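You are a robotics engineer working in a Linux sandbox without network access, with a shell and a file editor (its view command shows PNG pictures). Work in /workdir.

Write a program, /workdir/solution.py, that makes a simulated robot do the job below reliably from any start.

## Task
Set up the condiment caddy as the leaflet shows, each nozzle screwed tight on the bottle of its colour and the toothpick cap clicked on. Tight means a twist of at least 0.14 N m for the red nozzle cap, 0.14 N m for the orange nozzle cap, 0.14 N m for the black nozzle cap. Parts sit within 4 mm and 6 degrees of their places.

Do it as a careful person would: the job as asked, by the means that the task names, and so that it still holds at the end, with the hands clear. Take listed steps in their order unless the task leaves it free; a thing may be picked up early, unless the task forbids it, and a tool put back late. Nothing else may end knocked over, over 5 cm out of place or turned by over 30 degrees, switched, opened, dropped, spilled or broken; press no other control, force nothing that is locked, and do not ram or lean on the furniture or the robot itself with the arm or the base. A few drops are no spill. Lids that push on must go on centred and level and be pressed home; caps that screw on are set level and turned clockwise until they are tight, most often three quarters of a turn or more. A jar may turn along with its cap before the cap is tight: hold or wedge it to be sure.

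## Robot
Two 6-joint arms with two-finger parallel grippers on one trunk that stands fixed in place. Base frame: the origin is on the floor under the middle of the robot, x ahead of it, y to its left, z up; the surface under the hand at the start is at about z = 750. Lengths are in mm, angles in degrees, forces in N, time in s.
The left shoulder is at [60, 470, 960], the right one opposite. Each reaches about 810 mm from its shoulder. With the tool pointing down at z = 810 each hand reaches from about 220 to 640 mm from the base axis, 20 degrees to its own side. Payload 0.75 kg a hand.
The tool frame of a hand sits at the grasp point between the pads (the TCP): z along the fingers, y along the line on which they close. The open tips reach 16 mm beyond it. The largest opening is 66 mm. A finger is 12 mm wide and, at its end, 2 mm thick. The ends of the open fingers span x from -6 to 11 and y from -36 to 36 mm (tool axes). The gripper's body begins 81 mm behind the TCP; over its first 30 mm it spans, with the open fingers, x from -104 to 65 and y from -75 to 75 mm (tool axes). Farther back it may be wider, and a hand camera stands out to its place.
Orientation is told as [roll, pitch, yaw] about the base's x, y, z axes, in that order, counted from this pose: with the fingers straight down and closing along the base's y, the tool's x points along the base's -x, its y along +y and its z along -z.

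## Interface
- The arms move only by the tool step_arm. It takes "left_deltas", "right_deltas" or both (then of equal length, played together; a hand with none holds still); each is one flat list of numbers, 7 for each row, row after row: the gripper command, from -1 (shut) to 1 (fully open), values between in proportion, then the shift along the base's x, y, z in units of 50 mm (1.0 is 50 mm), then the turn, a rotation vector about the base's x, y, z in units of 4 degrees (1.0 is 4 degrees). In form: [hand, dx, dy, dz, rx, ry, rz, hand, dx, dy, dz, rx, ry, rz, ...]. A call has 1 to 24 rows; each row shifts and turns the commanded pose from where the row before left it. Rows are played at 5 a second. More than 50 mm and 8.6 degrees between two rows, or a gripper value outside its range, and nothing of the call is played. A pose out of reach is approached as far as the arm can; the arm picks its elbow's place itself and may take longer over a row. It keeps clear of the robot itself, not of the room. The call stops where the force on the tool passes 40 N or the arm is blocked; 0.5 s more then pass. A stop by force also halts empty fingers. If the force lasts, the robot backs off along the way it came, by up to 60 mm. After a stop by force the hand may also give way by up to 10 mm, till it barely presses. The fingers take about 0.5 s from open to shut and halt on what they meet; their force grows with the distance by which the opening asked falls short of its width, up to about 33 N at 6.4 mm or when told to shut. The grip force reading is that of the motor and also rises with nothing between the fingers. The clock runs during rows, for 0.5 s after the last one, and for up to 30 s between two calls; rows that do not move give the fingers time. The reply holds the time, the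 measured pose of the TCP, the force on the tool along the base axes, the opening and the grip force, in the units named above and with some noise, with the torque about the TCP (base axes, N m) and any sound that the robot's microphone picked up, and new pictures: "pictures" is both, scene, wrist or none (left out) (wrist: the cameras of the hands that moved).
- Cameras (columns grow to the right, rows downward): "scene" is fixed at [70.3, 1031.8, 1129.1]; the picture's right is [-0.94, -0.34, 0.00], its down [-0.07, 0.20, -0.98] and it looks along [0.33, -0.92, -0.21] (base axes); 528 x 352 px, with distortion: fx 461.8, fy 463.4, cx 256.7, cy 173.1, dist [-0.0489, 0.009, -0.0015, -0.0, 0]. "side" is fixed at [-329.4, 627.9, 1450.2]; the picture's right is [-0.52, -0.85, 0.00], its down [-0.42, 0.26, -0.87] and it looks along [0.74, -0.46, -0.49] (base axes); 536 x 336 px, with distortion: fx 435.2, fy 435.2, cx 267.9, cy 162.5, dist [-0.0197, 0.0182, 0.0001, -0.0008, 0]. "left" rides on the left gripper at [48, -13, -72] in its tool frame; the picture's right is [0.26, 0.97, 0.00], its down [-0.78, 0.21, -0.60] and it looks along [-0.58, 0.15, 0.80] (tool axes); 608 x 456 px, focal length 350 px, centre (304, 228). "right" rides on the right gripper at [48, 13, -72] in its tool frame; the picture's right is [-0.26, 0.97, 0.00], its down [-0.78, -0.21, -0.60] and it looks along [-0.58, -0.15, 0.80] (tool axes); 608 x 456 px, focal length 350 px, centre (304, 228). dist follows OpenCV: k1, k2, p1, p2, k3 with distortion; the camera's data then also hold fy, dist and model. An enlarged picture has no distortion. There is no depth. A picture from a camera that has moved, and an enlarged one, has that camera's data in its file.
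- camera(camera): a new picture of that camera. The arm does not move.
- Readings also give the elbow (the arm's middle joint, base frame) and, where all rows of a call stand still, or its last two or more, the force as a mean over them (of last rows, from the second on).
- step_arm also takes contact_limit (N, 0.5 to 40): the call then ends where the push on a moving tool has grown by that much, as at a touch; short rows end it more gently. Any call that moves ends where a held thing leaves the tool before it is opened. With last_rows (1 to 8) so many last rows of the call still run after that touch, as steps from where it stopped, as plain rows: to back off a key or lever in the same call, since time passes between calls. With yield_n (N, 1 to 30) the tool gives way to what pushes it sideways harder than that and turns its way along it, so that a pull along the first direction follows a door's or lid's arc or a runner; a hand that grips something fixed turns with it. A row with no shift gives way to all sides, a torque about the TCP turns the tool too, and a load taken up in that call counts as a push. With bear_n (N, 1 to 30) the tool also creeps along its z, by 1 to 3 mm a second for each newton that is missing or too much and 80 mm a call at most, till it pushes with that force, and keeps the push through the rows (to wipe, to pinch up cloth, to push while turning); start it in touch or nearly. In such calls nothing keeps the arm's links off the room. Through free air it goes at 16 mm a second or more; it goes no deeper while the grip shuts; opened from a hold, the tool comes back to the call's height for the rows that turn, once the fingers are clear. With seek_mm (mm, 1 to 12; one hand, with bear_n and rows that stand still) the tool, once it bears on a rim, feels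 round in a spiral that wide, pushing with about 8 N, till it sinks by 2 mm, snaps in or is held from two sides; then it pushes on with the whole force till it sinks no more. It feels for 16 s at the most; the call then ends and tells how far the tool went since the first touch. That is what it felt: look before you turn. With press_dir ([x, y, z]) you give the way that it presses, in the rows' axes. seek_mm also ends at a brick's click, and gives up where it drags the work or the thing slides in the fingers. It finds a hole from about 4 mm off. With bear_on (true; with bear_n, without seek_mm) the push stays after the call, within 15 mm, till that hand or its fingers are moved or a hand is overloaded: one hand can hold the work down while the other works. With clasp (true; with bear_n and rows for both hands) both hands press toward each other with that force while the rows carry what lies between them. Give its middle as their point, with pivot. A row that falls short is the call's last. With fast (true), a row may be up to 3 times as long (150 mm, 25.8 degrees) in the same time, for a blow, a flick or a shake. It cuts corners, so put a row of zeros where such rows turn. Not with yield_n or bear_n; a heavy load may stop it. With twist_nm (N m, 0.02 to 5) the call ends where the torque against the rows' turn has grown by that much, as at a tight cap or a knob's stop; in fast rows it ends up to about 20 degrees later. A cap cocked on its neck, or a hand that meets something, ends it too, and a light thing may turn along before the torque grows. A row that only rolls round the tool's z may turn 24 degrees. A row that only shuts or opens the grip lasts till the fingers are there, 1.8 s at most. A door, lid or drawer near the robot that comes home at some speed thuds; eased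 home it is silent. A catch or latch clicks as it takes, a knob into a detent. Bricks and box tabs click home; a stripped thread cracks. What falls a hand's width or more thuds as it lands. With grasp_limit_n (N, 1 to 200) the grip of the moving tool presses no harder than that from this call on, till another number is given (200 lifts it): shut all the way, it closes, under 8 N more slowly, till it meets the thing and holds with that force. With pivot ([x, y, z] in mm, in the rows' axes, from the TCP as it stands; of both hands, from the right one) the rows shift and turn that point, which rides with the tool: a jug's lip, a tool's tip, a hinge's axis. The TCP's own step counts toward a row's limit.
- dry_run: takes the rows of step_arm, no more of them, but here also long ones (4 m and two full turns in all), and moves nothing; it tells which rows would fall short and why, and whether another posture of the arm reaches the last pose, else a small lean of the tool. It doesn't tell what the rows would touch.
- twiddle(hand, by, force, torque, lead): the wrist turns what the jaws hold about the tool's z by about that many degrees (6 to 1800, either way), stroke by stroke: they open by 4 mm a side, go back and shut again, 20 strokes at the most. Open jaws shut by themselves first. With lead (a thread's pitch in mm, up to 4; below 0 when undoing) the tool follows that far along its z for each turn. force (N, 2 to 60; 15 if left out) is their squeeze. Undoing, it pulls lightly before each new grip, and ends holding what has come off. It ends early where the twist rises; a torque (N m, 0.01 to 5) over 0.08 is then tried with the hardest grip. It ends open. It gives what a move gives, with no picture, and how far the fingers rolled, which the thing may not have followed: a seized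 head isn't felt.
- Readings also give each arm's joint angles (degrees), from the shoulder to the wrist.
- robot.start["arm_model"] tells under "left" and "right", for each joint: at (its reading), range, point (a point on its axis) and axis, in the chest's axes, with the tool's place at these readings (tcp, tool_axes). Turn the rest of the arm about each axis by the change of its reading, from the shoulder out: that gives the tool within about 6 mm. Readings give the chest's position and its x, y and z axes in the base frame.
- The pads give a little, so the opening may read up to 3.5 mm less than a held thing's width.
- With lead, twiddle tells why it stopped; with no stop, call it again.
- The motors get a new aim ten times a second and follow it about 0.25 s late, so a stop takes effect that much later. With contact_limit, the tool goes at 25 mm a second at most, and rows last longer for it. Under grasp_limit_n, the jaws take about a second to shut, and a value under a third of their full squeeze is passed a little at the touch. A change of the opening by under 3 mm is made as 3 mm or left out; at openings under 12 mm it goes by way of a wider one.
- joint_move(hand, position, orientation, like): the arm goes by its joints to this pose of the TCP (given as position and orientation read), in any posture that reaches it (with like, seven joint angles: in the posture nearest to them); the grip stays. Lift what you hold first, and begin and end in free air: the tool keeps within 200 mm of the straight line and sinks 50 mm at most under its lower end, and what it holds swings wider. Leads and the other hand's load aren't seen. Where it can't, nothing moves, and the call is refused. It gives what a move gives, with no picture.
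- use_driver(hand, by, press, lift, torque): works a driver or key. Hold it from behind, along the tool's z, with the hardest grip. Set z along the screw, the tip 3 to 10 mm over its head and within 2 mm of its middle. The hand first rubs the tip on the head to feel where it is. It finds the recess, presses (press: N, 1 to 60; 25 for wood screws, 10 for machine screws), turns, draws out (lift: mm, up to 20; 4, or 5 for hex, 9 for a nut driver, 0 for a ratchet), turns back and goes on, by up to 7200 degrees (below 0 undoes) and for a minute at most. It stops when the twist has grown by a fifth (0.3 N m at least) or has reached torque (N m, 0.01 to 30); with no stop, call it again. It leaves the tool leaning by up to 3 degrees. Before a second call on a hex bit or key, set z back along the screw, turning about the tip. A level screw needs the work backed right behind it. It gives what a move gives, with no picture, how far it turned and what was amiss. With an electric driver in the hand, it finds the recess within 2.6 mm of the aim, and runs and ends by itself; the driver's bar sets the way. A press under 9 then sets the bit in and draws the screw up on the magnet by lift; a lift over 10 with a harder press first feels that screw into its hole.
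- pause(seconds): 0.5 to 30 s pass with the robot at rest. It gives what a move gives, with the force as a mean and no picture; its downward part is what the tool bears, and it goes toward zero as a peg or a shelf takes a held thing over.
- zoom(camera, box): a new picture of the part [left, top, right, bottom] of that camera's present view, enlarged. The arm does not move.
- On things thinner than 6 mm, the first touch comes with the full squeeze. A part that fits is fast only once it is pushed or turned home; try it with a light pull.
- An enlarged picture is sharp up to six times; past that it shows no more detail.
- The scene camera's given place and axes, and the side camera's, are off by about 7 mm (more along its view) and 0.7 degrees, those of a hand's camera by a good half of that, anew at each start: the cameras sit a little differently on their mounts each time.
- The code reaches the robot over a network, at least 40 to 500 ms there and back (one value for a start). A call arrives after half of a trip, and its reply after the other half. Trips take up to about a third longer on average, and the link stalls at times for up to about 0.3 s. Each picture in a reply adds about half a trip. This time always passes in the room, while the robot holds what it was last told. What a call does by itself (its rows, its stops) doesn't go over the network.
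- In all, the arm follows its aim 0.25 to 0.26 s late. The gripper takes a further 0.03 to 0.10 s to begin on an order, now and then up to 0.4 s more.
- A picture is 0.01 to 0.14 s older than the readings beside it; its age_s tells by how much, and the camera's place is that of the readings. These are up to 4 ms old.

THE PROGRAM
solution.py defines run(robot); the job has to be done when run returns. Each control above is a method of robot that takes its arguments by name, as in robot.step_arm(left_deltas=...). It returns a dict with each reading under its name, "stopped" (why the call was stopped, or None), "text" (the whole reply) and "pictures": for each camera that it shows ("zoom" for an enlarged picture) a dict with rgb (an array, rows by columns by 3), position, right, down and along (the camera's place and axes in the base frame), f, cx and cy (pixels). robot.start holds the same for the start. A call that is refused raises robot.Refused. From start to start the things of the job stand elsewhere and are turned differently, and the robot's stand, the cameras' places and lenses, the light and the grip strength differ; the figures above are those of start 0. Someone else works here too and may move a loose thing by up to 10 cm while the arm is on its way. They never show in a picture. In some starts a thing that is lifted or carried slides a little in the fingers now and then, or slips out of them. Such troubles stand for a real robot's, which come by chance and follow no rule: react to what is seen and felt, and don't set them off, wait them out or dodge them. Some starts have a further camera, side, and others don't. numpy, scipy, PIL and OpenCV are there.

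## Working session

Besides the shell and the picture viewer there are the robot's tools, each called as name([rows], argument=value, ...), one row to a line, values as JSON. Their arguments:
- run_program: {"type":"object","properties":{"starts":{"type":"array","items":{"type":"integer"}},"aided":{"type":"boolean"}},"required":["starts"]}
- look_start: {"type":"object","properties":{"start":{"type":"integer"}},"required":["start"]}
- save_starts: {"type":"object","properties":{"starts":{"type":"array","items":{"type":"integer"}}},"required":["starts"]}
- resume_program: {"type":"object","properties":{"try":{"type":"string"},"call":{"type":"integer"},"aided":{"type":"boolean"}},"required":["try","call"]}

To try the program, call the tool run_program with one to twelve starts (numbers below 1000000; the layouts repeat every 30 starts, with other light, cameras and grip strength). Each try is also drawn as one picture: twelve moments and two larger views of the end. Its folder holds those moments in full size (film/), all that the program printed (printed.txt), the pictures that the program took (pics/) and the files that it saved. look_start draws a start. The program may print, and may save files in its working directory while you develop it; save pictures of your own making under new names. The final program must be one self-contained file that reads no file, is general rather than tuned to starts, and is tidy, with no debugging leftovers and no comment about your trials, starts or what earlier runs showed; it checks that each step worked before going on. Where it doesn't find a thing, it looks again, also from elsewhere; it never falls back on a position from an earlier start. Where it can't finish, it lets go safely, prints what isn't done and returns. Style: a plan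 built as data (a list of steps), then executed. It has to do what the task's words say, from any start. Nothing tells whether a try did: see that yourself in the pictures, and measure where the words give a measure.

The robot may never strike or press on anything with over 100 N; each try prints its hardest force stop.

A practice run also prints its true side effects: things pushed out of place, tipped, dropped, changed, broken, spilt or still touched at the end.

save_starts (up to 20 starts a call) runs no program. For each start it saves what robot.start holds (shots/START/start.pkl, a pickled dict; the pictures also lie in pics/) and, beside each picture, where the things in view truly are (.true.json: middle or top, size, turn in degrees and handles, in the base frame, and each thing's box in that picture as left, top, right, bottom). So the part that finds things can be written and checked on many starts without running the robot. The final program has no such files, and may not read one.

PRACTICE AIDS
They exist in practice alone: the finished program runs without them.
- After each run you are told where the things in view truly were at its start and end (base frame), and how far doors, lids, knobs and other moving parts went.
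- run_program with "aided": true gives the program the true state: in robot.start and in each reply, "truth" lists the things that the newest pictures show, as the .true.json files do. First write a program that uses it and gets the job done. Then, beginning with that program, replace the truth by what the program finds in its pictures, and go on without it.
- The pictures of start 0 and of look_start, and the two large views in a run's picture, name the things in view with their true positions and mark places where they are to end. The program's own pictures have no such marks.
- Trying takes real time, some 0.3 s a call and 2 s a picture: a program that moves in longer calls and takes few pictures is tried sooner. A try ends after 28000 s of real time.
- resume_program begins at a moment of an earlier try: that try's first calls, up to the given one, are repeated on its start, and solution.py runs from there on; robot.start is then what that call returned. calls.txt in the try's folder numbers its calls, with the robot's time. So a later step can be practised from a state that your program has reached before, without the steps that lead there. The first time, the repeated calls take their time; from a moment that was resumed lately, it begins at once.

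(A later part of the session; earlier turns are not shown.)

View /workdir/dev/lay0.png

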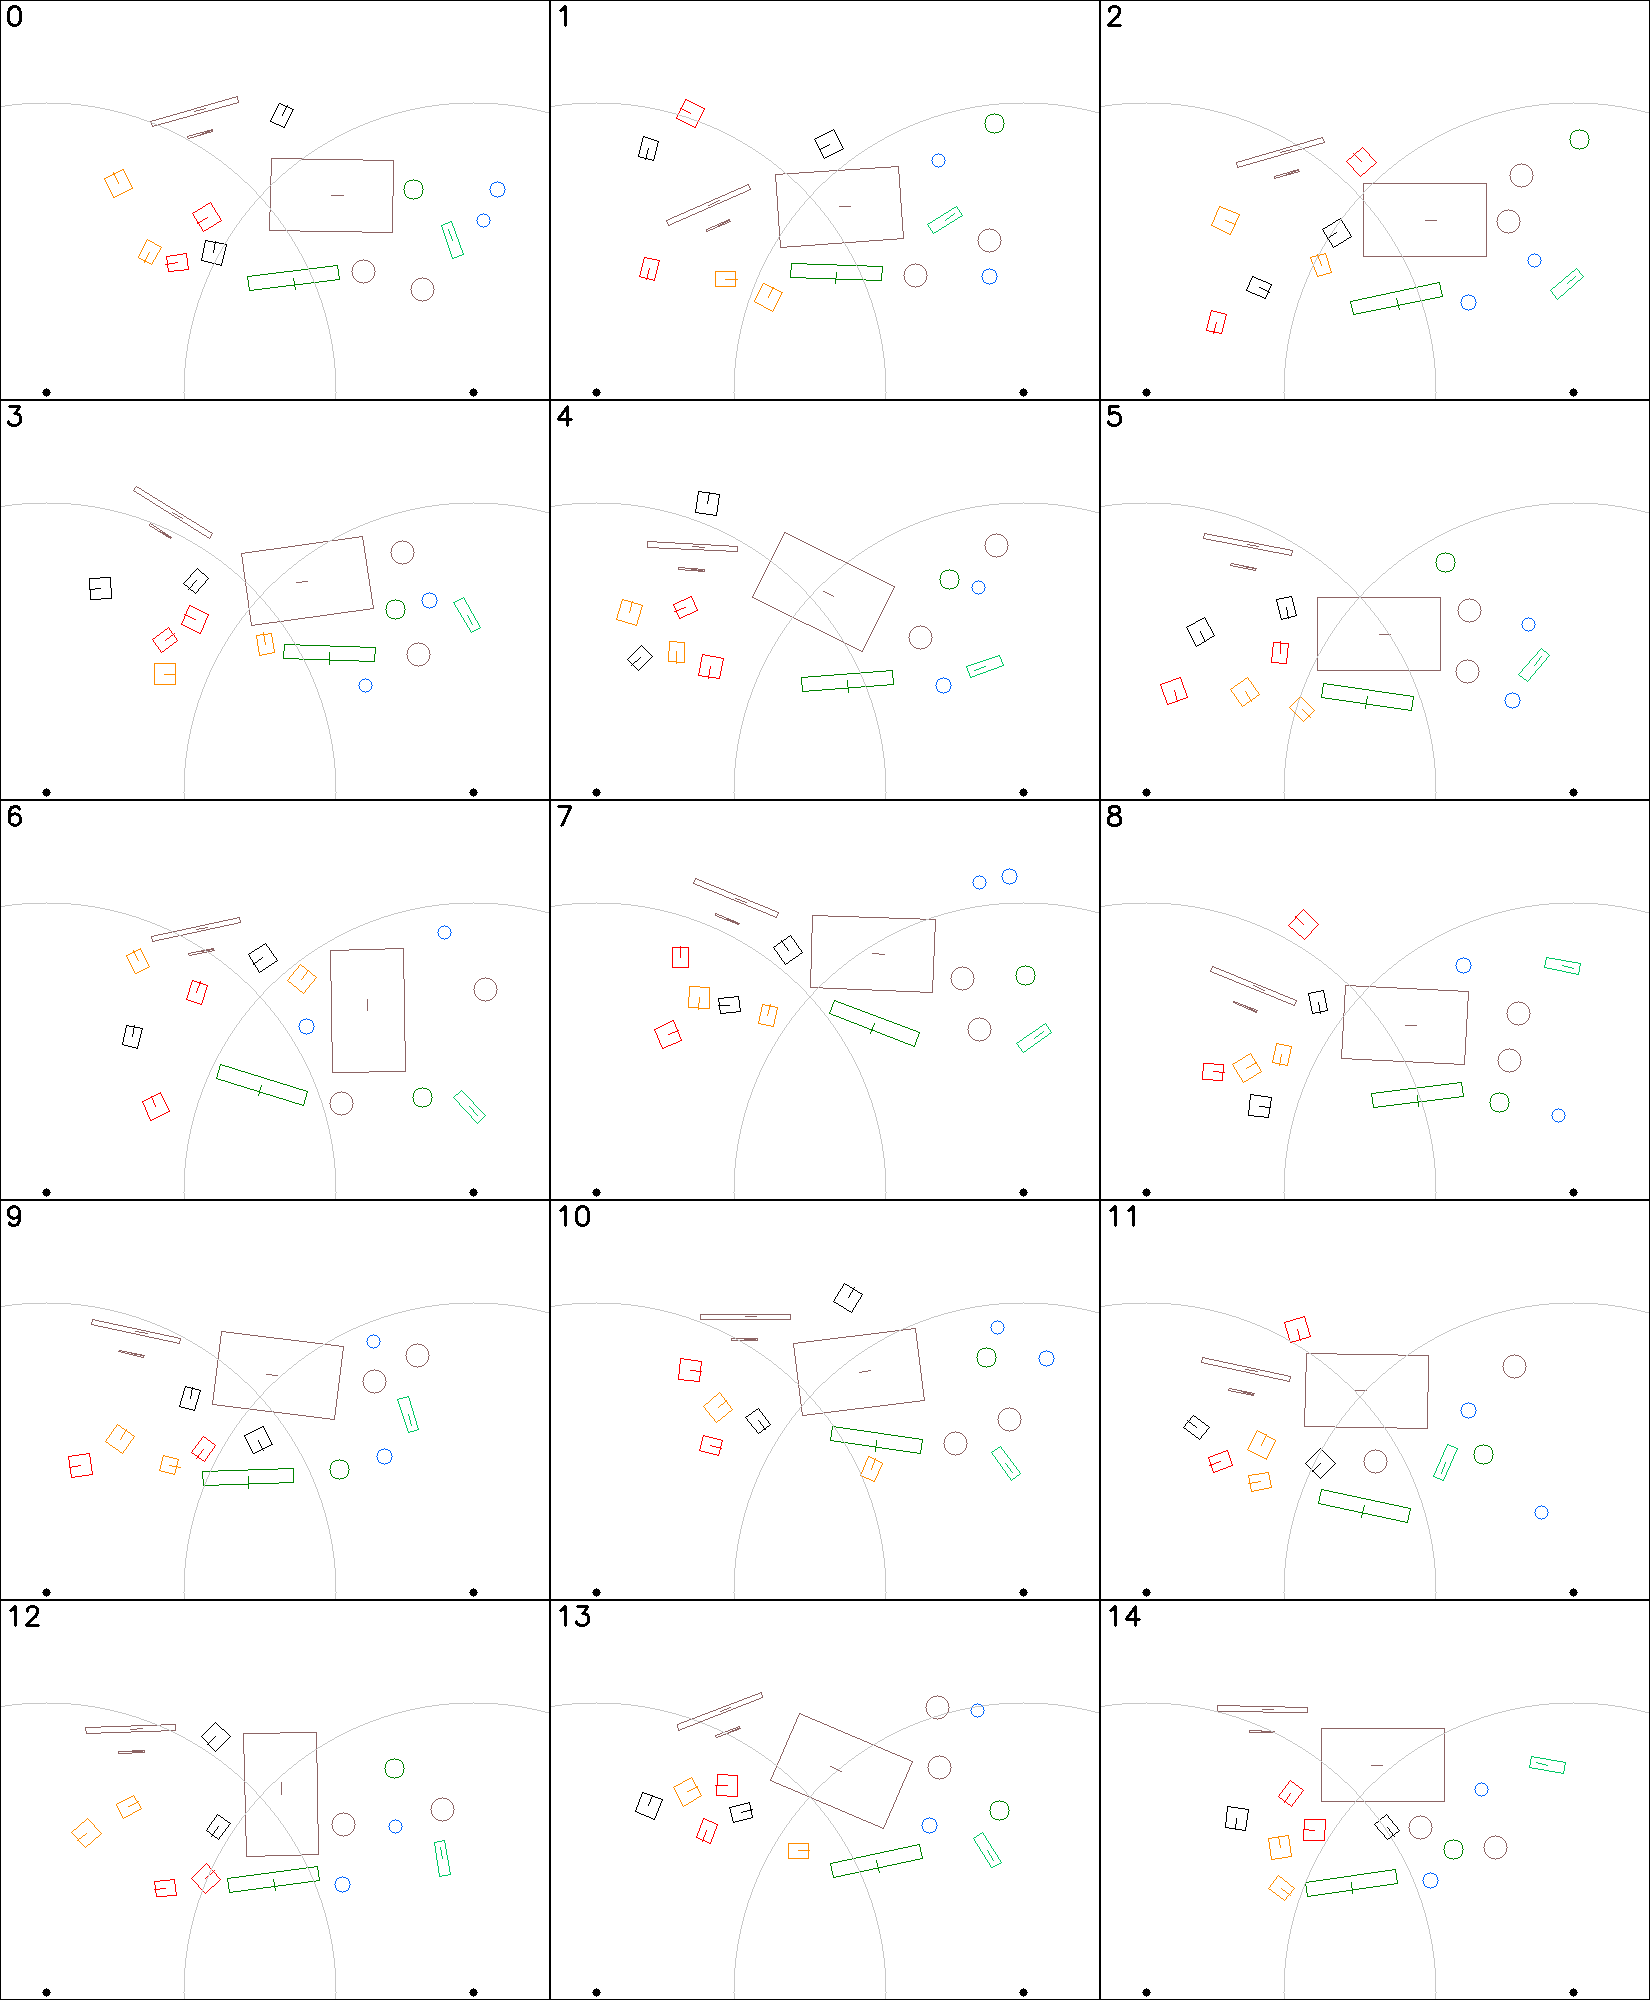

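```bash
cd /workdir; cat > solution.py <<'E'
import numpy as np, cv2, pickle
def run(robot):
    st=robot.start
    # leaflet zooms from fixed cameras and the right hand
    def save(n,r):
        for k,p in r['pictures'].items():
            cv2.imwrite(f'{n}_{k}.png',p['rgb'][:,:,::-1]); print(n,k,p['rgb'].shape,{a:b for a,b in p.items() if a!='rgb'})
    r=robot.zoom(camera='side',box=[275,55,405,175]); save('z0',r)
    r=robot.zoom(camera='side',box=[280,60,345,120]); save('z1',r)
    r=robot.zoom(camera='right',box=[260,200,560,456]); save('z2',r)
    r=robot.zoom(camera='right',box=[265,225,385,315]); save('z3',r)
    print(r['text'])
    print([m for m in dir(robot) if not m.startswith('_')])
E
```

```text
(no output)
```

run_program(starts=[0], aided=true)

```text
start 0: the program ran to its end; ended at 1 s after 4 calls; force stops 0; side effects: none; picture: runs/004_start0/film.png
truly, at the start (base frame, mm): condiment caddy middle [494.0, -158.0, 767.0], turned -91.0 degrees; handle board middle [678.0, 144.0, 813.0], turned -74.0 degrees; table number middle [629.0, 131.0, 793.0], turned -74.0 degrees; chilli sauce bottle middle [446.0, 116.0, 810.0], turned 122.0 degrees; tomato sauce bottle middle [521.0, 311.0, 810.0], turned 25.0 degrees; soy sauce bottle middle [368.0, 102.0, 810.0], turned -12.0 degrees; relish pot middle [287.0, -357.0, 776.0], turned -63.0 degrees; pot lid middle [327.0, -227.0, 763.0], turned 86.0 degrees; chopstick cup middle [507.0, -337.0, 795.0], turned 16.0 degrees; chopstick bundle middle [312.0, -74.0, 763.0], turned -173.0 degrees; toothpick jar middle [440.0, -491.0, 781.0], turned 49.0 degrees; tissue box middle [396.0, -423.0, 781.0], turned 19.0 degrees; red nozzle cap middle [346.0, 182.0, 762.0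], turned 97.0 degrees; orange nozzle cap middle [369.0, 243.0, 762.0], turned 152.0 degrees; black nozzle cap middle [670.0, -49.0, 762.0], turned -26.0 degrees; toothpick jar cap middle [507.0, -522.0, 757.0], turned -179.0 degrees
truly, at the end (base frame, mm): condiment caddy middle [494.0, -158.0, 767.0], turned -91.0 degrees; handle board middle [678.0, 144.0, 813.0], turned -74.0 degrees; table number middle [629.0, 131.0, 793.0], turned -74.0 degrees; chilli sauce bottle middle [446.0, 116.0, 810.0], turned 122.0 degrees; tomato sauce bottle middle [521.0, 311.0, 810.0], turned 25.0 degrees; soy sauce bottle middle [368.0, 102.0, 810.0], turned -12.0 degrees; relish pot middle [287.0, -357.0, 776.0], turned -63.0 degrees; pot lid middle [327.0, -227.0, 763.0], turned 86.0 degrees; chopstick cup middle [507.0, -337.0, 795.0], turned 16.0 degrees; chopstick bundle middle [312.0, -74.0, 763.0], turned -173.0 degrees; toothpick jar middle [440.0, -491.0, 781.0], turned 49.0 degrees; tissue box middle [396.0, -423.0, 781.0], turned 19.0 degrees; red nozzle cap middle [346.0, 182.0, 762.0], turned 97.0 degrees; orange nozzle cap middle [369.0, 243.0, 762.0], turned 152.0 degrees; black nozzle cap middle [670.0, -49.0, 762.0], turned -26.0 degrees; toothpick jar cap middle [507.0, -522.0, 757.0], turned -179.0 degrees
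z0 zoom (332, 536, 3) {'position': array([-329.4,  627.9, 1450.2]), 'right': array([-0.5237, -0.8519,  0.    ]), 'down': array([-0.4169,  0.2563, -0.8721]), 'along': array([ 0.7429, -0.4567, -0.4894]), 'f': 1199.1, 'cx': 68.5, 'cy': 297.1, 'age_s': 0.036}
z1 zoom (332, 536, 3) {'position': array([-329.4,  627.9, 1450.2]), 'right': array([-0.5237, -0.8519,  0.    ]), 'down': array([-0.4169,  0.2563, -0.8721]), 'along': array([ 0.7429, -0.4567, -0.4894]), 'f': 2398.1, 'cx': 21.6, 'cy': 565.8, 'age_s': 0.044}
z2 zoom (456, 608, 3) {'position': array([ 329.8, -384.8, 1149.9]), 'right': array([ 0.2548,  0.967 , -0.008 ]), 'down': array([ 0.7838, -0.2016,  0.5874]), 'along': array([ 0.5664, -0.156 , -0.8093]), 'f': 623.9, 'cx': 115.2, 'cy': 49.9, 'age_s': 0.032}
z3 zoom (456, 608, 3) {'position': array([ 329.8, -384.8, 1149.9]), 'right': array([ 0.2549,  0.967 , -0.008 ]), 'down': array([ 0.7838, -0.2017,  0.5874]), 'along': array([ 0.5664, -0.156 , -0.8093]), 'f': 1774.5, 'cx': 197.6, 'cy': 15.2, 'age_s': 0.04}
5.07 times; it has an f, cx and cy of its own
['Refused', 'start']
```

```bash
cd /workdir; ls -R runs/004_start0; cat runs/004_start0/calls.txt; cd runs/004_start0; python3 -c "
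import cv2,numpy as np,glob
f=lambda n:cv2.imread(glob.glob('**/'+n,recursive=True)[0])
a=np.hstack([cv2.resize(f('z0_zoom.png'),(736,456)),cv2.resize(f('z1_zoom.png'),(736,456))])
b=np.hstack([cv2.resize(f('z2_zoom.png')[::-1,::-1],(736,552)),cv2.resize(f('z3_zoom.png')[::-1,::-1],(736,552))])
cv2.imwrite('/workdir/dev/t.png',np.vstack([a,b]))"
```

```text
runs/004_start0:
calls.txt
film
film.png
pics
printed.txt
solution.py
z0_zoom.png
z1_zoom.png
z2_zoom.png
z3_zoom.png

runs/004_start0/film:
00_0s.png
01_0s.png
02_0s.png
03_0s.png
04_0s.png
05_0s.png
06_1s.png
07_1s.png
08_1s.png
09_1s.png
10_1s.png
11_1s.png

runs/004_start0/pics:
000_left.json
000_left.png
000_right.json
000_right.png
000_scene.json
000_scene.png
000_side.json
000_side.png
001_zoom.json
001_zoom.png
002_zoom.json
002_zoom.png
003_zoom.json
003_zoom.png
004_zoom.json
004_zoom.png
1 0.1 s zoom
2 0.4 s zoom
3 0.6 s zoom
4 0.8 s zoom
```

View /workdir/dev/t.png

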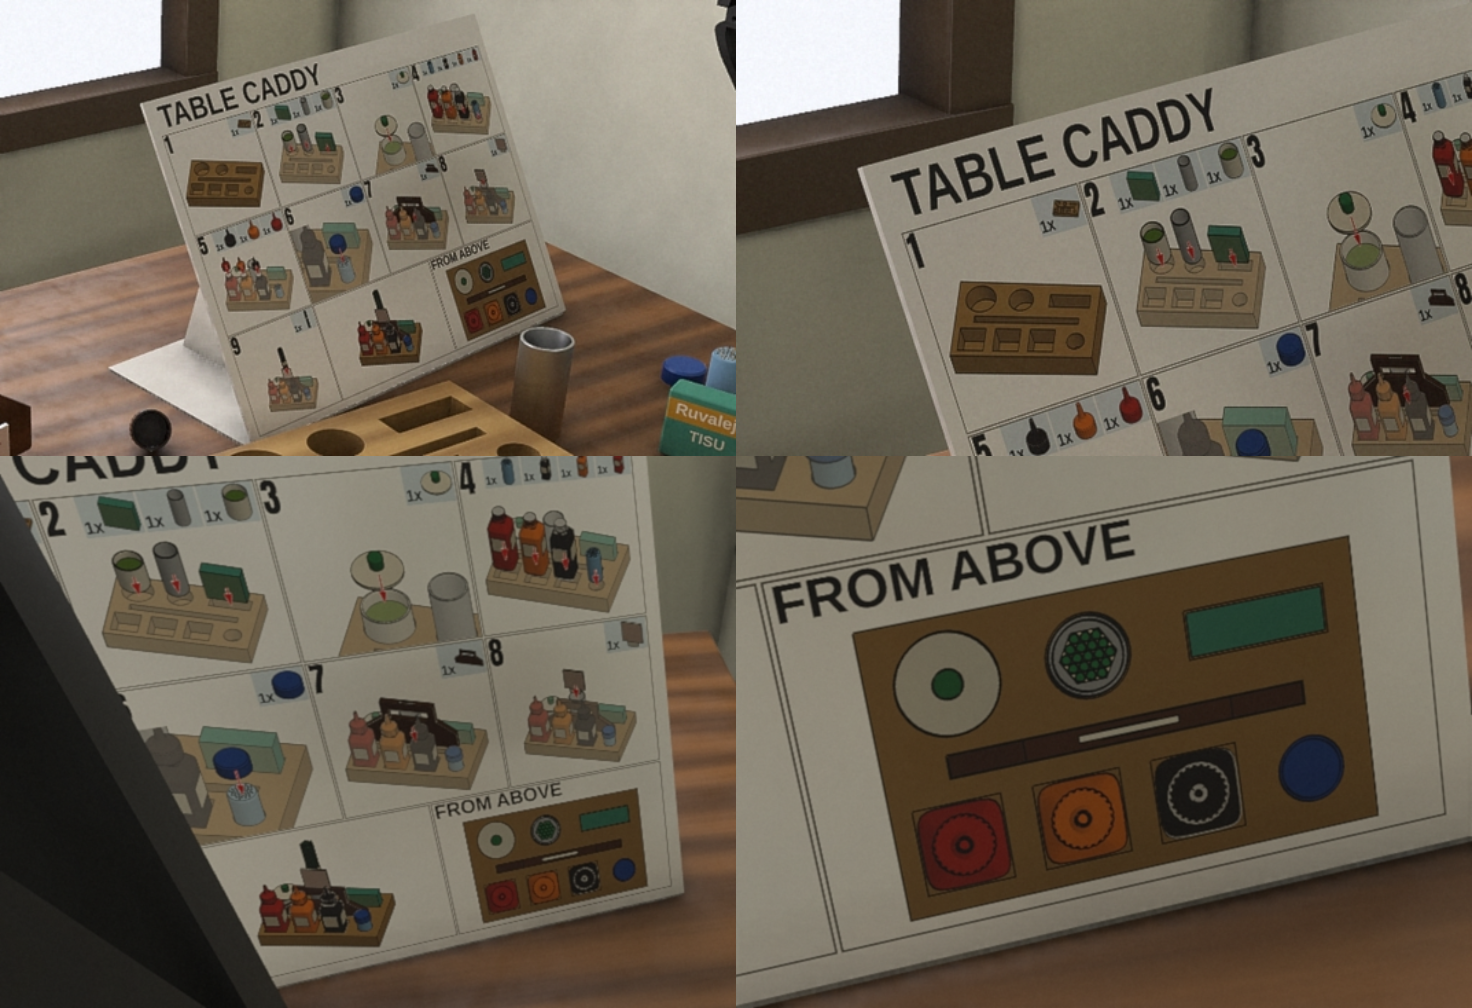

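View /workdir/runs/004_start0/film.png

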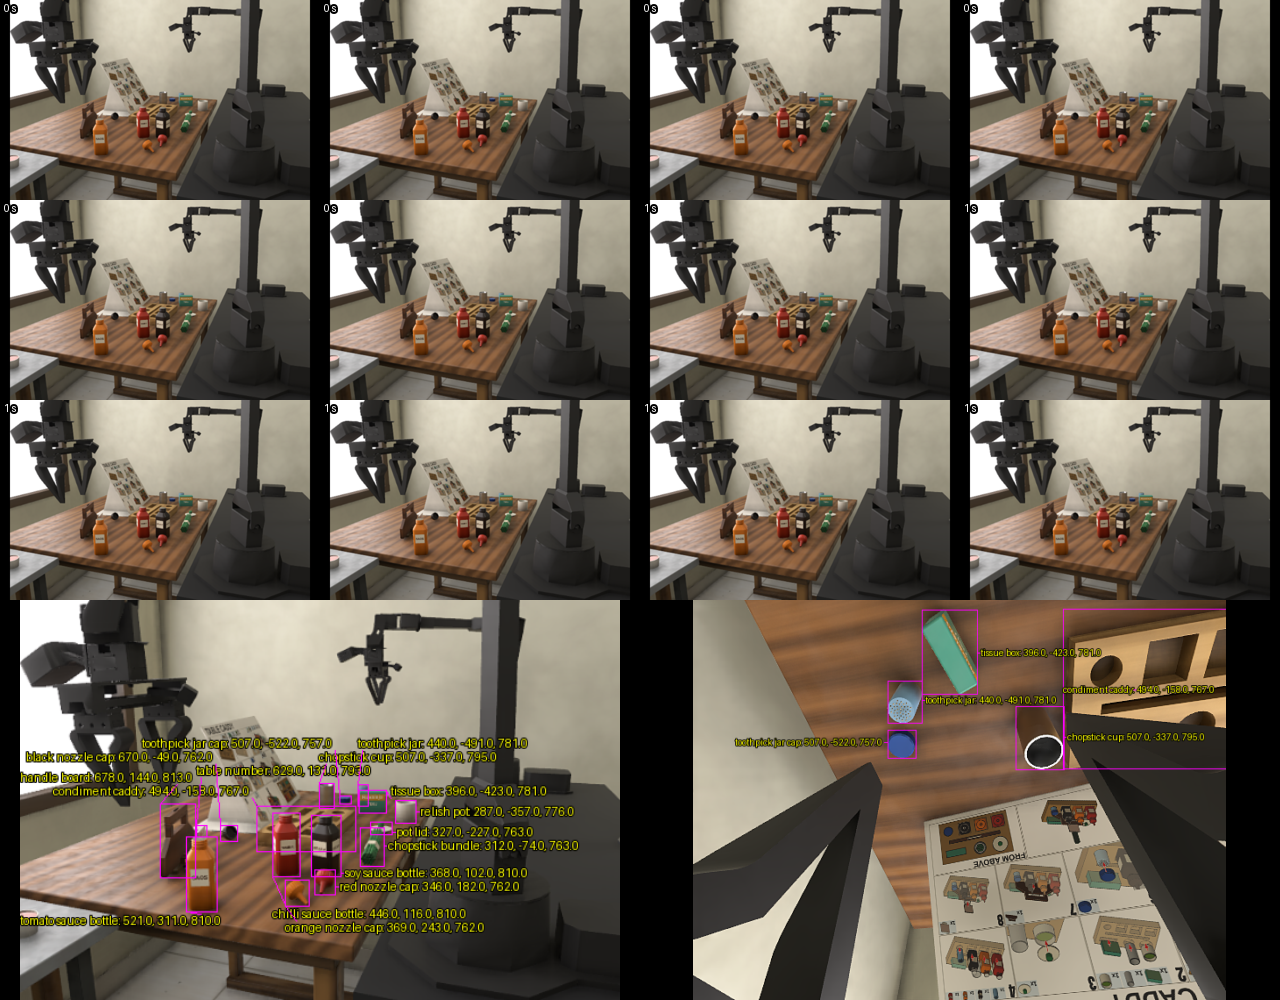

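```bash
cd /workdir; cat > dev/lay3.py <<'E'
import json,numpy as np
for s in range(30):
    t=json.load(open(f'shots/{s}/pics/000_scene.true.json'))['things']
    out=[]
    for o in t:
        x,y,_=o['centre']
        dl,dr=np.hypot(x-60,y-470),np.hypot(x-60,y+470)
        if o['name']=='condiment caddy':
            a=np.radians(o['yaw']);c,sn=np.cos(a),np.sin(a)
            r=[]
            for u,v in[(-97,-48),(-35,-48),(27,-48),(92,-48),(-90,46),(-12,46),(78,46),(0,0)]:
                px,py=x+c*u-sn*v,y+sn*u+c*v
                r.append('%d/%d'%(np.hypot(px-60,py-470),np.hypot(px-60,py+470)))
            cad=' '.join(r)
        elif min(dl,dr)>640: out.append('%s %d'%(o['name'],min(dl,dr)))
    print(s,cad,'\n      ',out)
E
python3 dev/lay3.py; python3 - <<'E'
import pickle,numpy as np,cv2
ims=[]
for s in range(30):
    d=pickle.load(open(f'/workdir/shots/{s}/start.pkl','rb'))
    im=cv2.resize(d['pictures']['right']['rgb'][::-1,::-1,::-1],(380,285),interpolation=cv2.INTER_AREA).copy();cv2.putText(im,str(s),(5,25),0,0.9,(0,255,255),2);ims.append(im)
cv2.imwrite('/workdir/dev/t.png',np.vstack([np.hstack(ims[i:i+5]) for i in range(0,30,5)]))
E
```

```text
0 656/564 707/520 759/479 815/443 722/626 781/578 853/532 763/534 
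       ['handle board 698', 'table number 662', 'black nozzle cap 741']
1 566/611 618/565 671/521 729/480 629/670 690/618 763/566 673/575 
       ['chilli sauce bottle 647', 'soy sauce bottle 694']
2 613/538 666/491 720/447 779/406 674/596 736/544 811/493 721/501 
       ['chilli sauce bottle 690']
3 846/594 793/618 742/646 690/681 796/509 726/546 648/598 738/591 
       ['handle board 676']
4 590/703 609/643 634/583 666/521 682/723 705/651 741/569 667/623 
       ['soy sauce bottle 681']
5 512/605 564/552 617/501 674/451 578/651 637/591 710/527 619/552 
       []
6 815/354 839/409 867/466 900/526 731/415 766/477 814/553 812/462 
       ['handle board 666', 'soy sauce bottle 694']
7 700/645 745/604 792/567 844/532 775/712 827/666 892/622 803/622 
       ['handle board 717', 'table number 667', 'soy sauce bottle 680', 'toothpick jar 688', 'toothpick jar cap 696']
8 571/572 621/520 674/471 730/423 638/621 696/563 768/503 678/523 
       ['chilli sauce bottle 683']
9 798/610 757/651 719/695 683/744 727/546 671/604 613/677 698/643 
       []
10 647/621 699/583 753/550 810/520 709/692 770/651 845/613 754/605 
       ['handle board 689', 'table number 645', 'soy sauce bottle 755']
11 761/606 716/645 673/688 631/736 697/539 635/595 569/666 657/635 
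       ['chilli sauce bottle 667']
12 661/505 694/549 731/597 773/650 585/581 634/632 696/696 676/608 
       ['soy sauce bottle 675']
13 813/573 784/624 759/677 738/734 729/529 690/599 653/683 726/630 
       ['handle board 676', 'table number 642', 'relish pot 655']
14 825/636 780/670 737/707 696/750 761/562 700/611 634/674 722/653 
       ['handle board 674']
15 572/540 605/578 642/620 685/667 497/622 545/666 609/723 588/637 
       ['chilli sauce bottle 677']
16 773/548 723/585 676/627 629/674 716/478 649/533 576/603 666/574 
       ['handle board 650', 'pot lid 692']
17 683/576 717/521 755/467 798/413 768/617 808/553 860/485 776/516 
       []
18 490/635 537/580 588/527 643/472 561/676 616/612 684/543 595/575 
       ['chilli sauce bottle 640', 'chopstick cup 684']
19 577/568 628/517 680/468 736/421 644/618 702/560 774/501 684/520 
       ['handle board 648']
20 612/607 667/569 723/535 783/506 669/677 734/636 811/598 721/590 
       ['handle board 679', 'table number 655', 'tomato sauce bottle 738']
21 583/724 617/671 655/619 698/567 669/769 708/707 760/640 676/669 
       ['soy sauce bottle 687']
22 602/608 651/561 702/518 758/476 671/666 728/614 798/562 708/571 
       ['soy sauce bottle 726']
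23 566/534 621/485 678/439 739/395 620/588 686/534 764/480 674/492 
       ['chilli sauce bottle 683']
24 552/669 600/623 651/579 706/537 622/728 678/675 747/621 657/632 
       ['handle board 711', 'table number 678']
25 574/579 626/530 679/484 737/441 637/634 698/580 771/525 681/538 
       ['tomato sauce bottle 703', 'relish pot 697']
26 578/613 628/565 680/520 736/478 646/670 703/616 774/562 684/574 
       []
27 752/529 700/565 648/605 597/651 703/457 633/511 554/580 644/552 
       []
28 590/504 650/463 710/428 774/398 628/572 700/529 785/491 697/483 
       []
29 619/507 677/464 735/427 797/395 668/572 736/527 817/486 727/482 
       ['handle board 685', 'table number 643', 'soy sauce bottle 682']
```

View /workdir/dev/t.png

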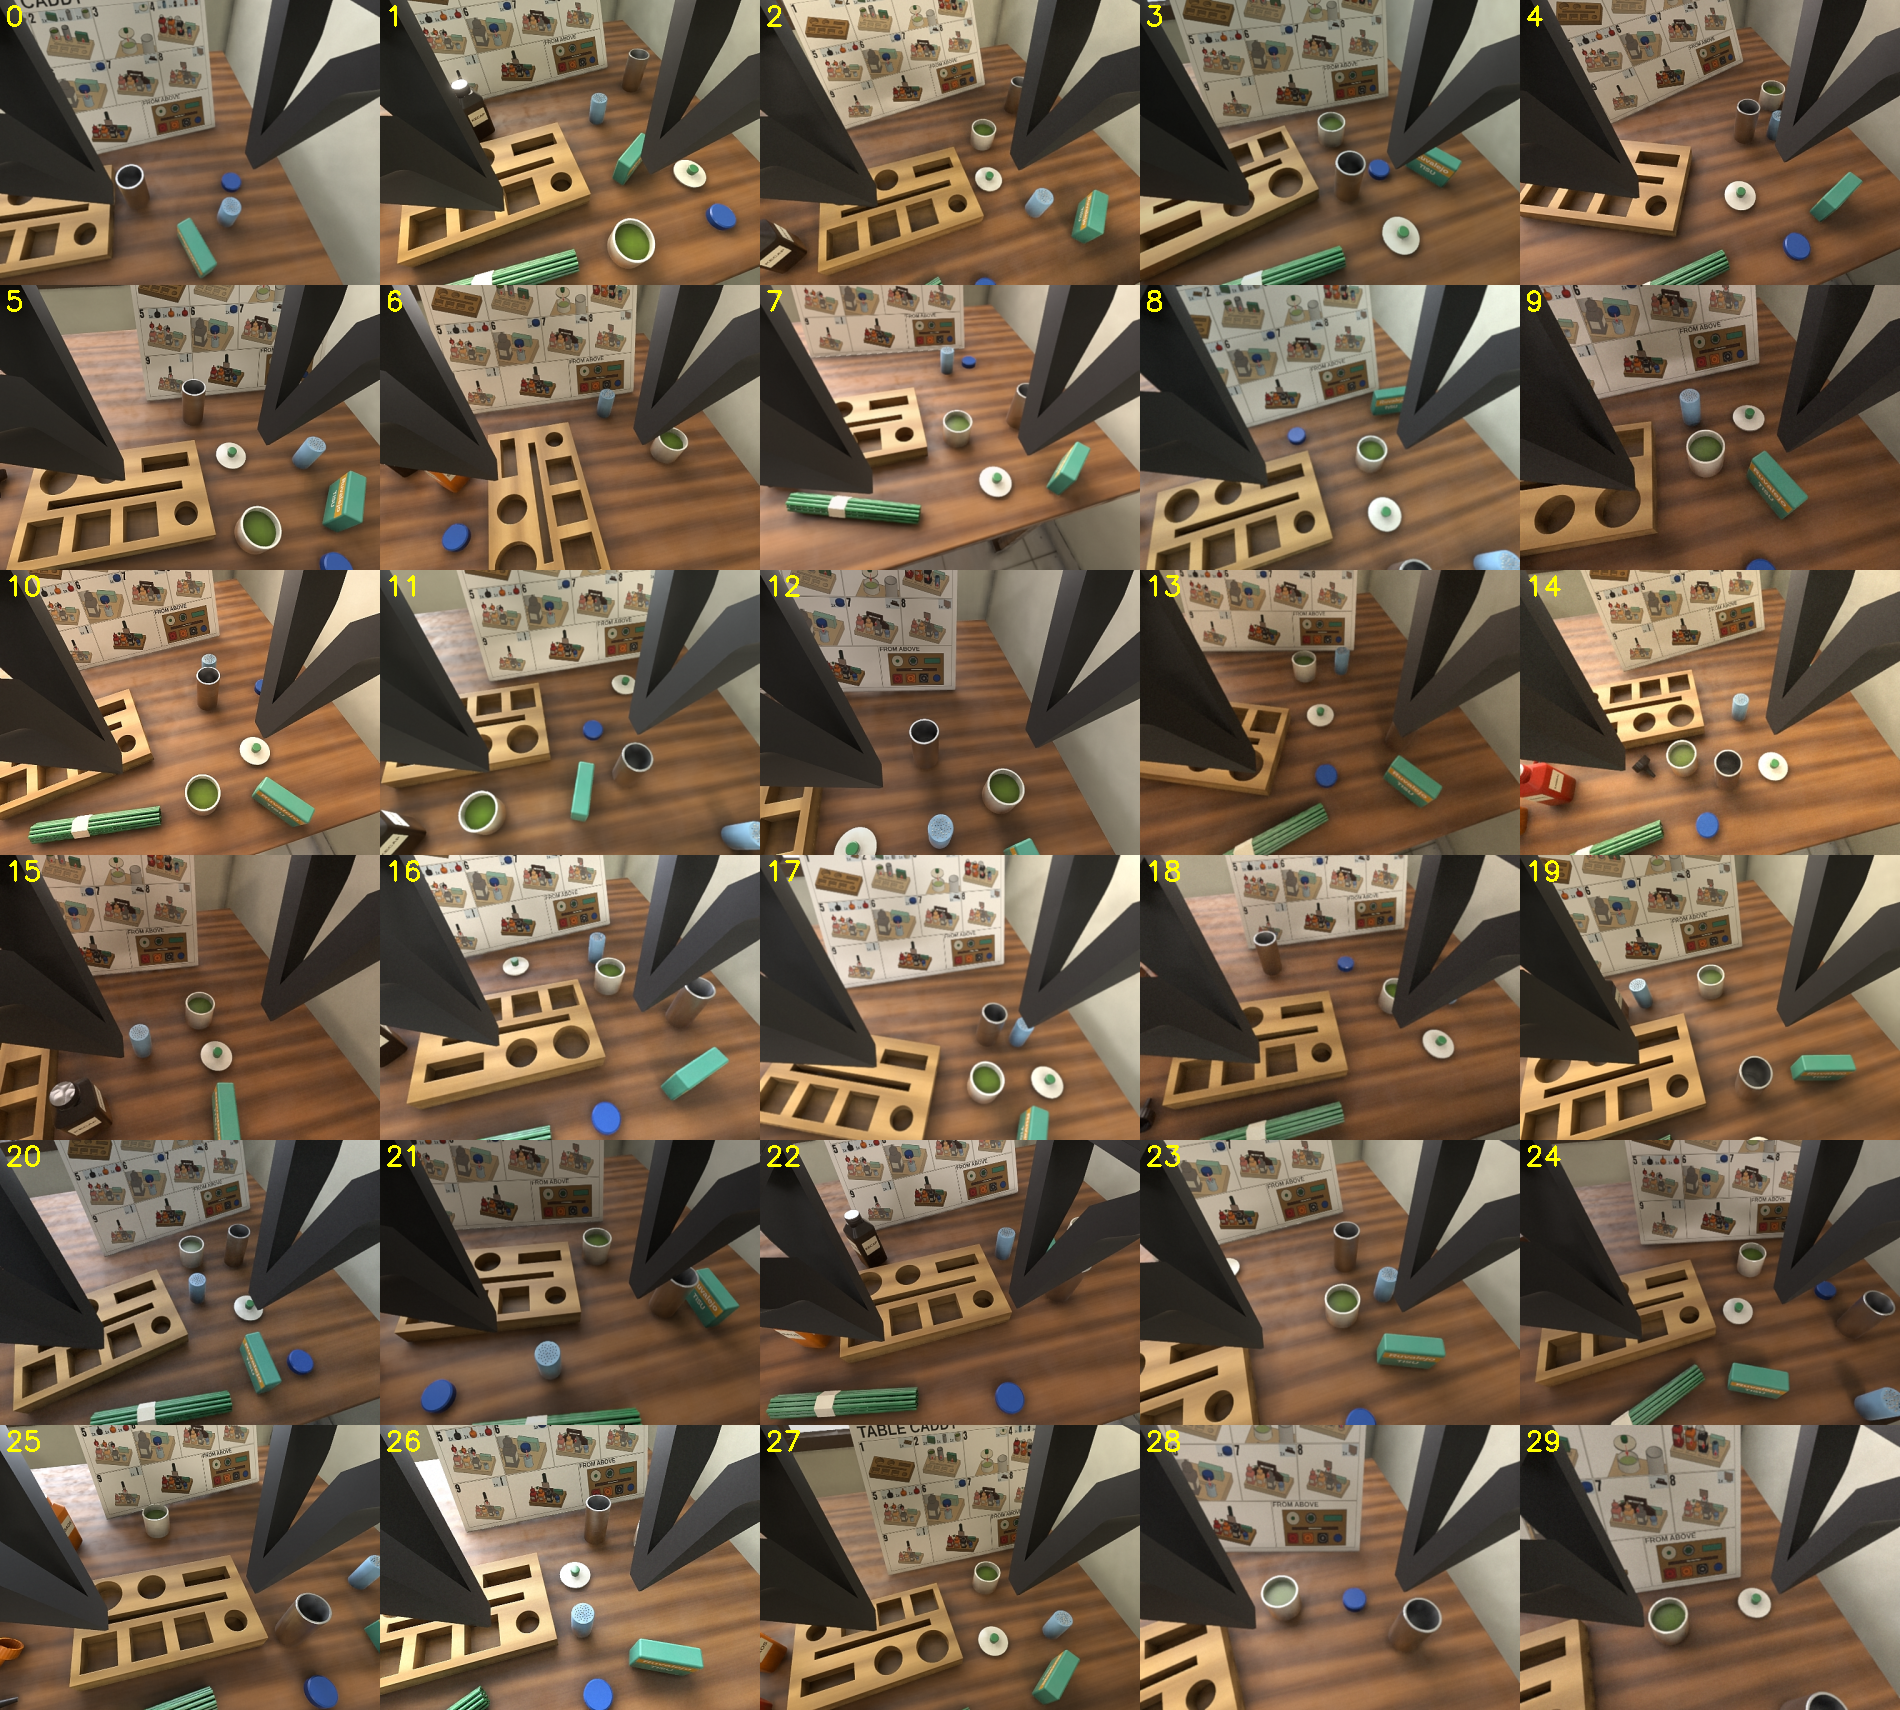

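```bash
cd /workdir; cat > solution.py <<'E'
import numpy as np, cv2, pickle, time
def run(robot):
    r=robot.start
    def show(tag,r,t0=None):
        print(tag,'t',r['time'],r['right_position'],r['right_orientation'],'F',r['right_wrist_force'],'T',r['right_wrist_torque'],'q',r['right_joint angles'],r['right_opening'],r['stopped'], '%.2f'%(time.time()-t0) if t0 else '')
    show('start',r)
    def st(tag,rows,**k):
        t0=time.time()
        r=robot.step_arm(right_deltas=[float(v) for row in rows for v in row],**k); show(tag,r,t0); return r
    Z=[1,0,0,0,0,0,0]
    for i in range(3): r=st('zero',[Z])
    print(r['text']); print(r.keys())
    r=st('y+100',[[1,0,.5,0,0,0,0]]*4)
    for i in range(2): r=st('zero',[Z])
    r=st('z-100',[[1,0,0,-.5,0,0,0]]*4)
    for i in range(2): r=st('zero',[Z])
    for ax in range(3):
        for sg in (1,-1):
            for i in range(7):
                row=[1,0,0,0,0,0,0];row[1+ax]=sg*0.02
                r=st('ax%d %+d'%(ax,sg),[row])
    for ax in range(3):
        for sg in (1,-1):
            for i in range(4):
                row=[1,0,0,0,0,0,0];row[4+ax]=sg*0.125
                r=st('rot%d %+d'%(ax,sg),[row])
    for i in range(3):
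        r=st('x+100',[[1,.5,0,0,0,0,0]]*4)
    r=st('x-200',[[1,-.5,0,0,0,0,0]]*8)
    t0=time.time();r=robot.dry_run(right_deltas=[1,8,0,0,0,0,0]);print(r['text'],r.keys(),time.time()-t0)
    t0=time.time();r=robot.camera(camera='right');print(r['text'],r.keys(),time.time()-t0)
    t0=time.time();r=robot.zoom(camera='right',box=[200,100,400,250]);print(r['text'],r.keys(),time.time()-t0)
    t0=time.time();r=robot.camera(camera='scene');print(time.time()-t0)
    t0=time.time();r=robot.pause(seconds=10);print(r['text'],time.time()-t0)
    r=st('pic',[Z],pictures='wrist');print(r['text'],r.keys(),list(r['pictures']))
    print(r.get('truth'))
E
```

```text
(no output)
```

run_program(starts=[0], aided=true)

```text
start 0: the program ran to its end; ended at 85 s after 85 calls; force stops 0; side effects: none; picture: runs/005_start0/film.png
truly, at the start (base frame, mm): condiment caddy middle [494.0, -158.0, 767.0], turned -91.0 degrees; handle board middle [678.0, 144.0, 813.0], turned -74.0 degrees; table number middle [629.0, 131.0, 793.0], turned -74.0 degrees; chilli sauce bottle middle [446.0, 116.0, 810.0], turned 122.0 degrees; tomato sauce bottle middle [521.0, 311.0, 810.0], turned 25.0 degrees; soy sauce bottle middle [368.0, 102.0, 810.0], turned -12.0 degrees; relish pot middle [287.0, -357.0, 776.0], turned -63.0 degrees; pot lid middle [327.0, -227.0, 763.0], turned 86.0 degrees; chopstick cup middle [507.0, -337.0, 795.0], turned 16.0 degrees; chopstick bundle middle [312.0, -74.0, 763.0], turned -173.0 degrees; toothpick jar middle [440.0, -491.0, 781.0], turned 49.0 degrees; tissue box middle [396.0, -423.0, 781.0], turned 19.0 degrees; red nozzle cap middle [346.0, 182.0, 762.0], turned 97.0 degrees; orange nozzle cap middle [369.0, 243.0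, 762.0], turned 152.0 degrees; black nozzle cap middle [670.0, -49.0, 762.0], turned -26.0 degrees; toothpick jar cap middle [507.0, -522.0, 757.0], turned -179.0 degrees
truly, at the end (base frame, mm): condiment caddy middle [494.0, -158.0, 767.0], turned -91.0 degrees; handle board middle [678.0, 144.0, 813.0], turned -74.0 degrees; table number middle [629.0, 131.0, 793.0], turned -74.0 degrees; chilli sauce bottle middle [446.0, 116.0, 810.0], turned 122.0 degrees; tomato sauce bottle middle [521.0, 311.0, 810.0], turned 25.0 degrees; soy sauce bottle middle [368.0, 102.0, 810.0], turned -12.0 degrees; relish pot middle [287.0, -357.0, 776.0], turned -63.0 degrees; pot lid middle [327.0, -227.0, 763.0], turned 86.0 degrees; chopstick cup middle [507.0, -337.0, 795.0], turned 16.0 degrees; chopstick bundle middle [312.0, -74.0, 763.0], turned -173.0 degrees; toothpick jar middle [440.0, -491.0, 781.0], turned 49.0 degrees; tissue box middle [396.0, -423.0, 781.0], turned 19.0 degrees; red nozzle cap middle [346.0, 182.0, 762.0], turned 97.0 degrees; orange nozzle cap middle [369.0, 243.0, 762.0], turned 152.0 degrees; black nozzle cap middle [670.0, -49.0, 762.0], turned -26.0 degrees; toothpick jar cap middle [507.0, -522.0, 757.0], turned -179.0 degrees
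', 'right_grasp_force', 'right_joint angles', 'right_elbow', "right joints allow a turn about the tool's z of", 'chest position', 'chest axes', 'truth', 'pictures']) ['right']
[{'name': 'condiment caddy', 'centre': [494.0, -158.0, 767.0], 'size': [270.0, 160.0, 34.0], 'yaw': -91.0, 'tilt': 0, 'foot_top_z': [750.0, 784.0]}, {'name': 'handle board', 'centre': [678.0, 144.0, 813.0], 'size': [198.0, 12.0, 110.0], 'yaw': -74.0, 'tilt': 0, 'foot_top_z': [758.0, 868.0]}, {'name': 'table number', 'centre': [629.0, 131.0, 793.0], 'size': [56.0, 4.0, 70.0], 'yaw': -74.0, 'tilt': 0, 'foot_top_z': [758.0, 828.0]}, {'name': 'chilli sauce bottle', 'centre': [446.0, 116.0, 810.0], 'size': [46.0, 46.0, 120.0], 'yaw': 122.0, 'tilt': 0, 'foot_top_z': [750.0, 870.0]}, {'name': 'tomato sauce bottle', 'centre': [521.0, 311.0, 810.0], 'size': [46.0, 46.0, 120.0], 'yaw': 25.0, 'tilt': 0, 'foot_top_z': [750.0, 870.0]}, {'name': 'soy sauce bottle', 'centre': [368.0, 102.0, 810.0], 'size': [46.0, 46.0, 120.0], 'yaw': -12.0, 'tilt': 0, 'foot_top_z': [750.0, 870.0]}, {'name': 'relish pot', 'centre': [287.0, -357.0, 776.0], 'size': [54.0, 54.0, 52.0], 'yaw': -63.0, 'tilt': 0, 'foot_top_z': [750.0, 802.0]}, {'name': 'pot lid', 'centre': [327.0, -227.0, 763.0], 'size': [55.0, 55.0, 26.0], 'yaw': 86.0, 'tilt': 0, 'foot_top_z': [750.0, 776.0]}, {'name': 'chopstick cup', 'centre': [507.0, -337.0, 795.0], 'size': [44.0, 44.0, 90.0], 'yaw': 16.0, 'tilt': 0, 'foot_top_z': [750.0, 840.0]}, {'name': 'chopstick bundle', 'centre': [312.0, -74.0, 763.0], 'size': [31.0, 27.0, 200.0], 'yaw': -173.0, 'tilt': 90, 'foot_top_z': [750.0, 777.0]}, {'name': 'toothpick jar', 'centre': [440.0, -491.0, 781.0], 'size': [32.0, 32.0, 62.0], 'yaw': 49.0, 'tilt': 0, 'foot_top_z': [750.0, 812.0]}, {'name': 'tissue box', 'centre':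 [396.0, -423.0, 781.0], 'size': [76.0, 24.0, 62.0], 'yaw': 19.0, 'tilt': 0, 'foot_top_z': [750.0, 812.0]}, {'name': 'red nozzle cap', 'centre': [346.0, 182.0, 762.0], 'size': [34.0, 34.0, 44.0], 'yaw': 97.0, 'tilt': 116, 'foot_top_z': [737.0, 787.0]}, {'name': 'orange nozzle cap', 'centre': [369.0, 243.0, 762.0], 'size': [34.0, 34.0, 44.0], 'yaw': 152.0, 'tilt': 116, 'foot_top_z': [737.0, 787.0]}, {'name': 'black nozzle cap', 'centre': [670.0, -49.0, 762.0], 'size': [34.0, 34.0, 44.0], 'yaw': -26.0, 'tilt': 116, 'foot_top_z': [737.0, 787.0]}, {'name': 'toothpick jar cap', 'centre': [507.0, -522.0, 757.0], 'size': [38.0, 38.0, 15.0], 'yaw': -179.0, 'tilt': 0, 'foot_top_z': [750.0, 765.0]}]
```

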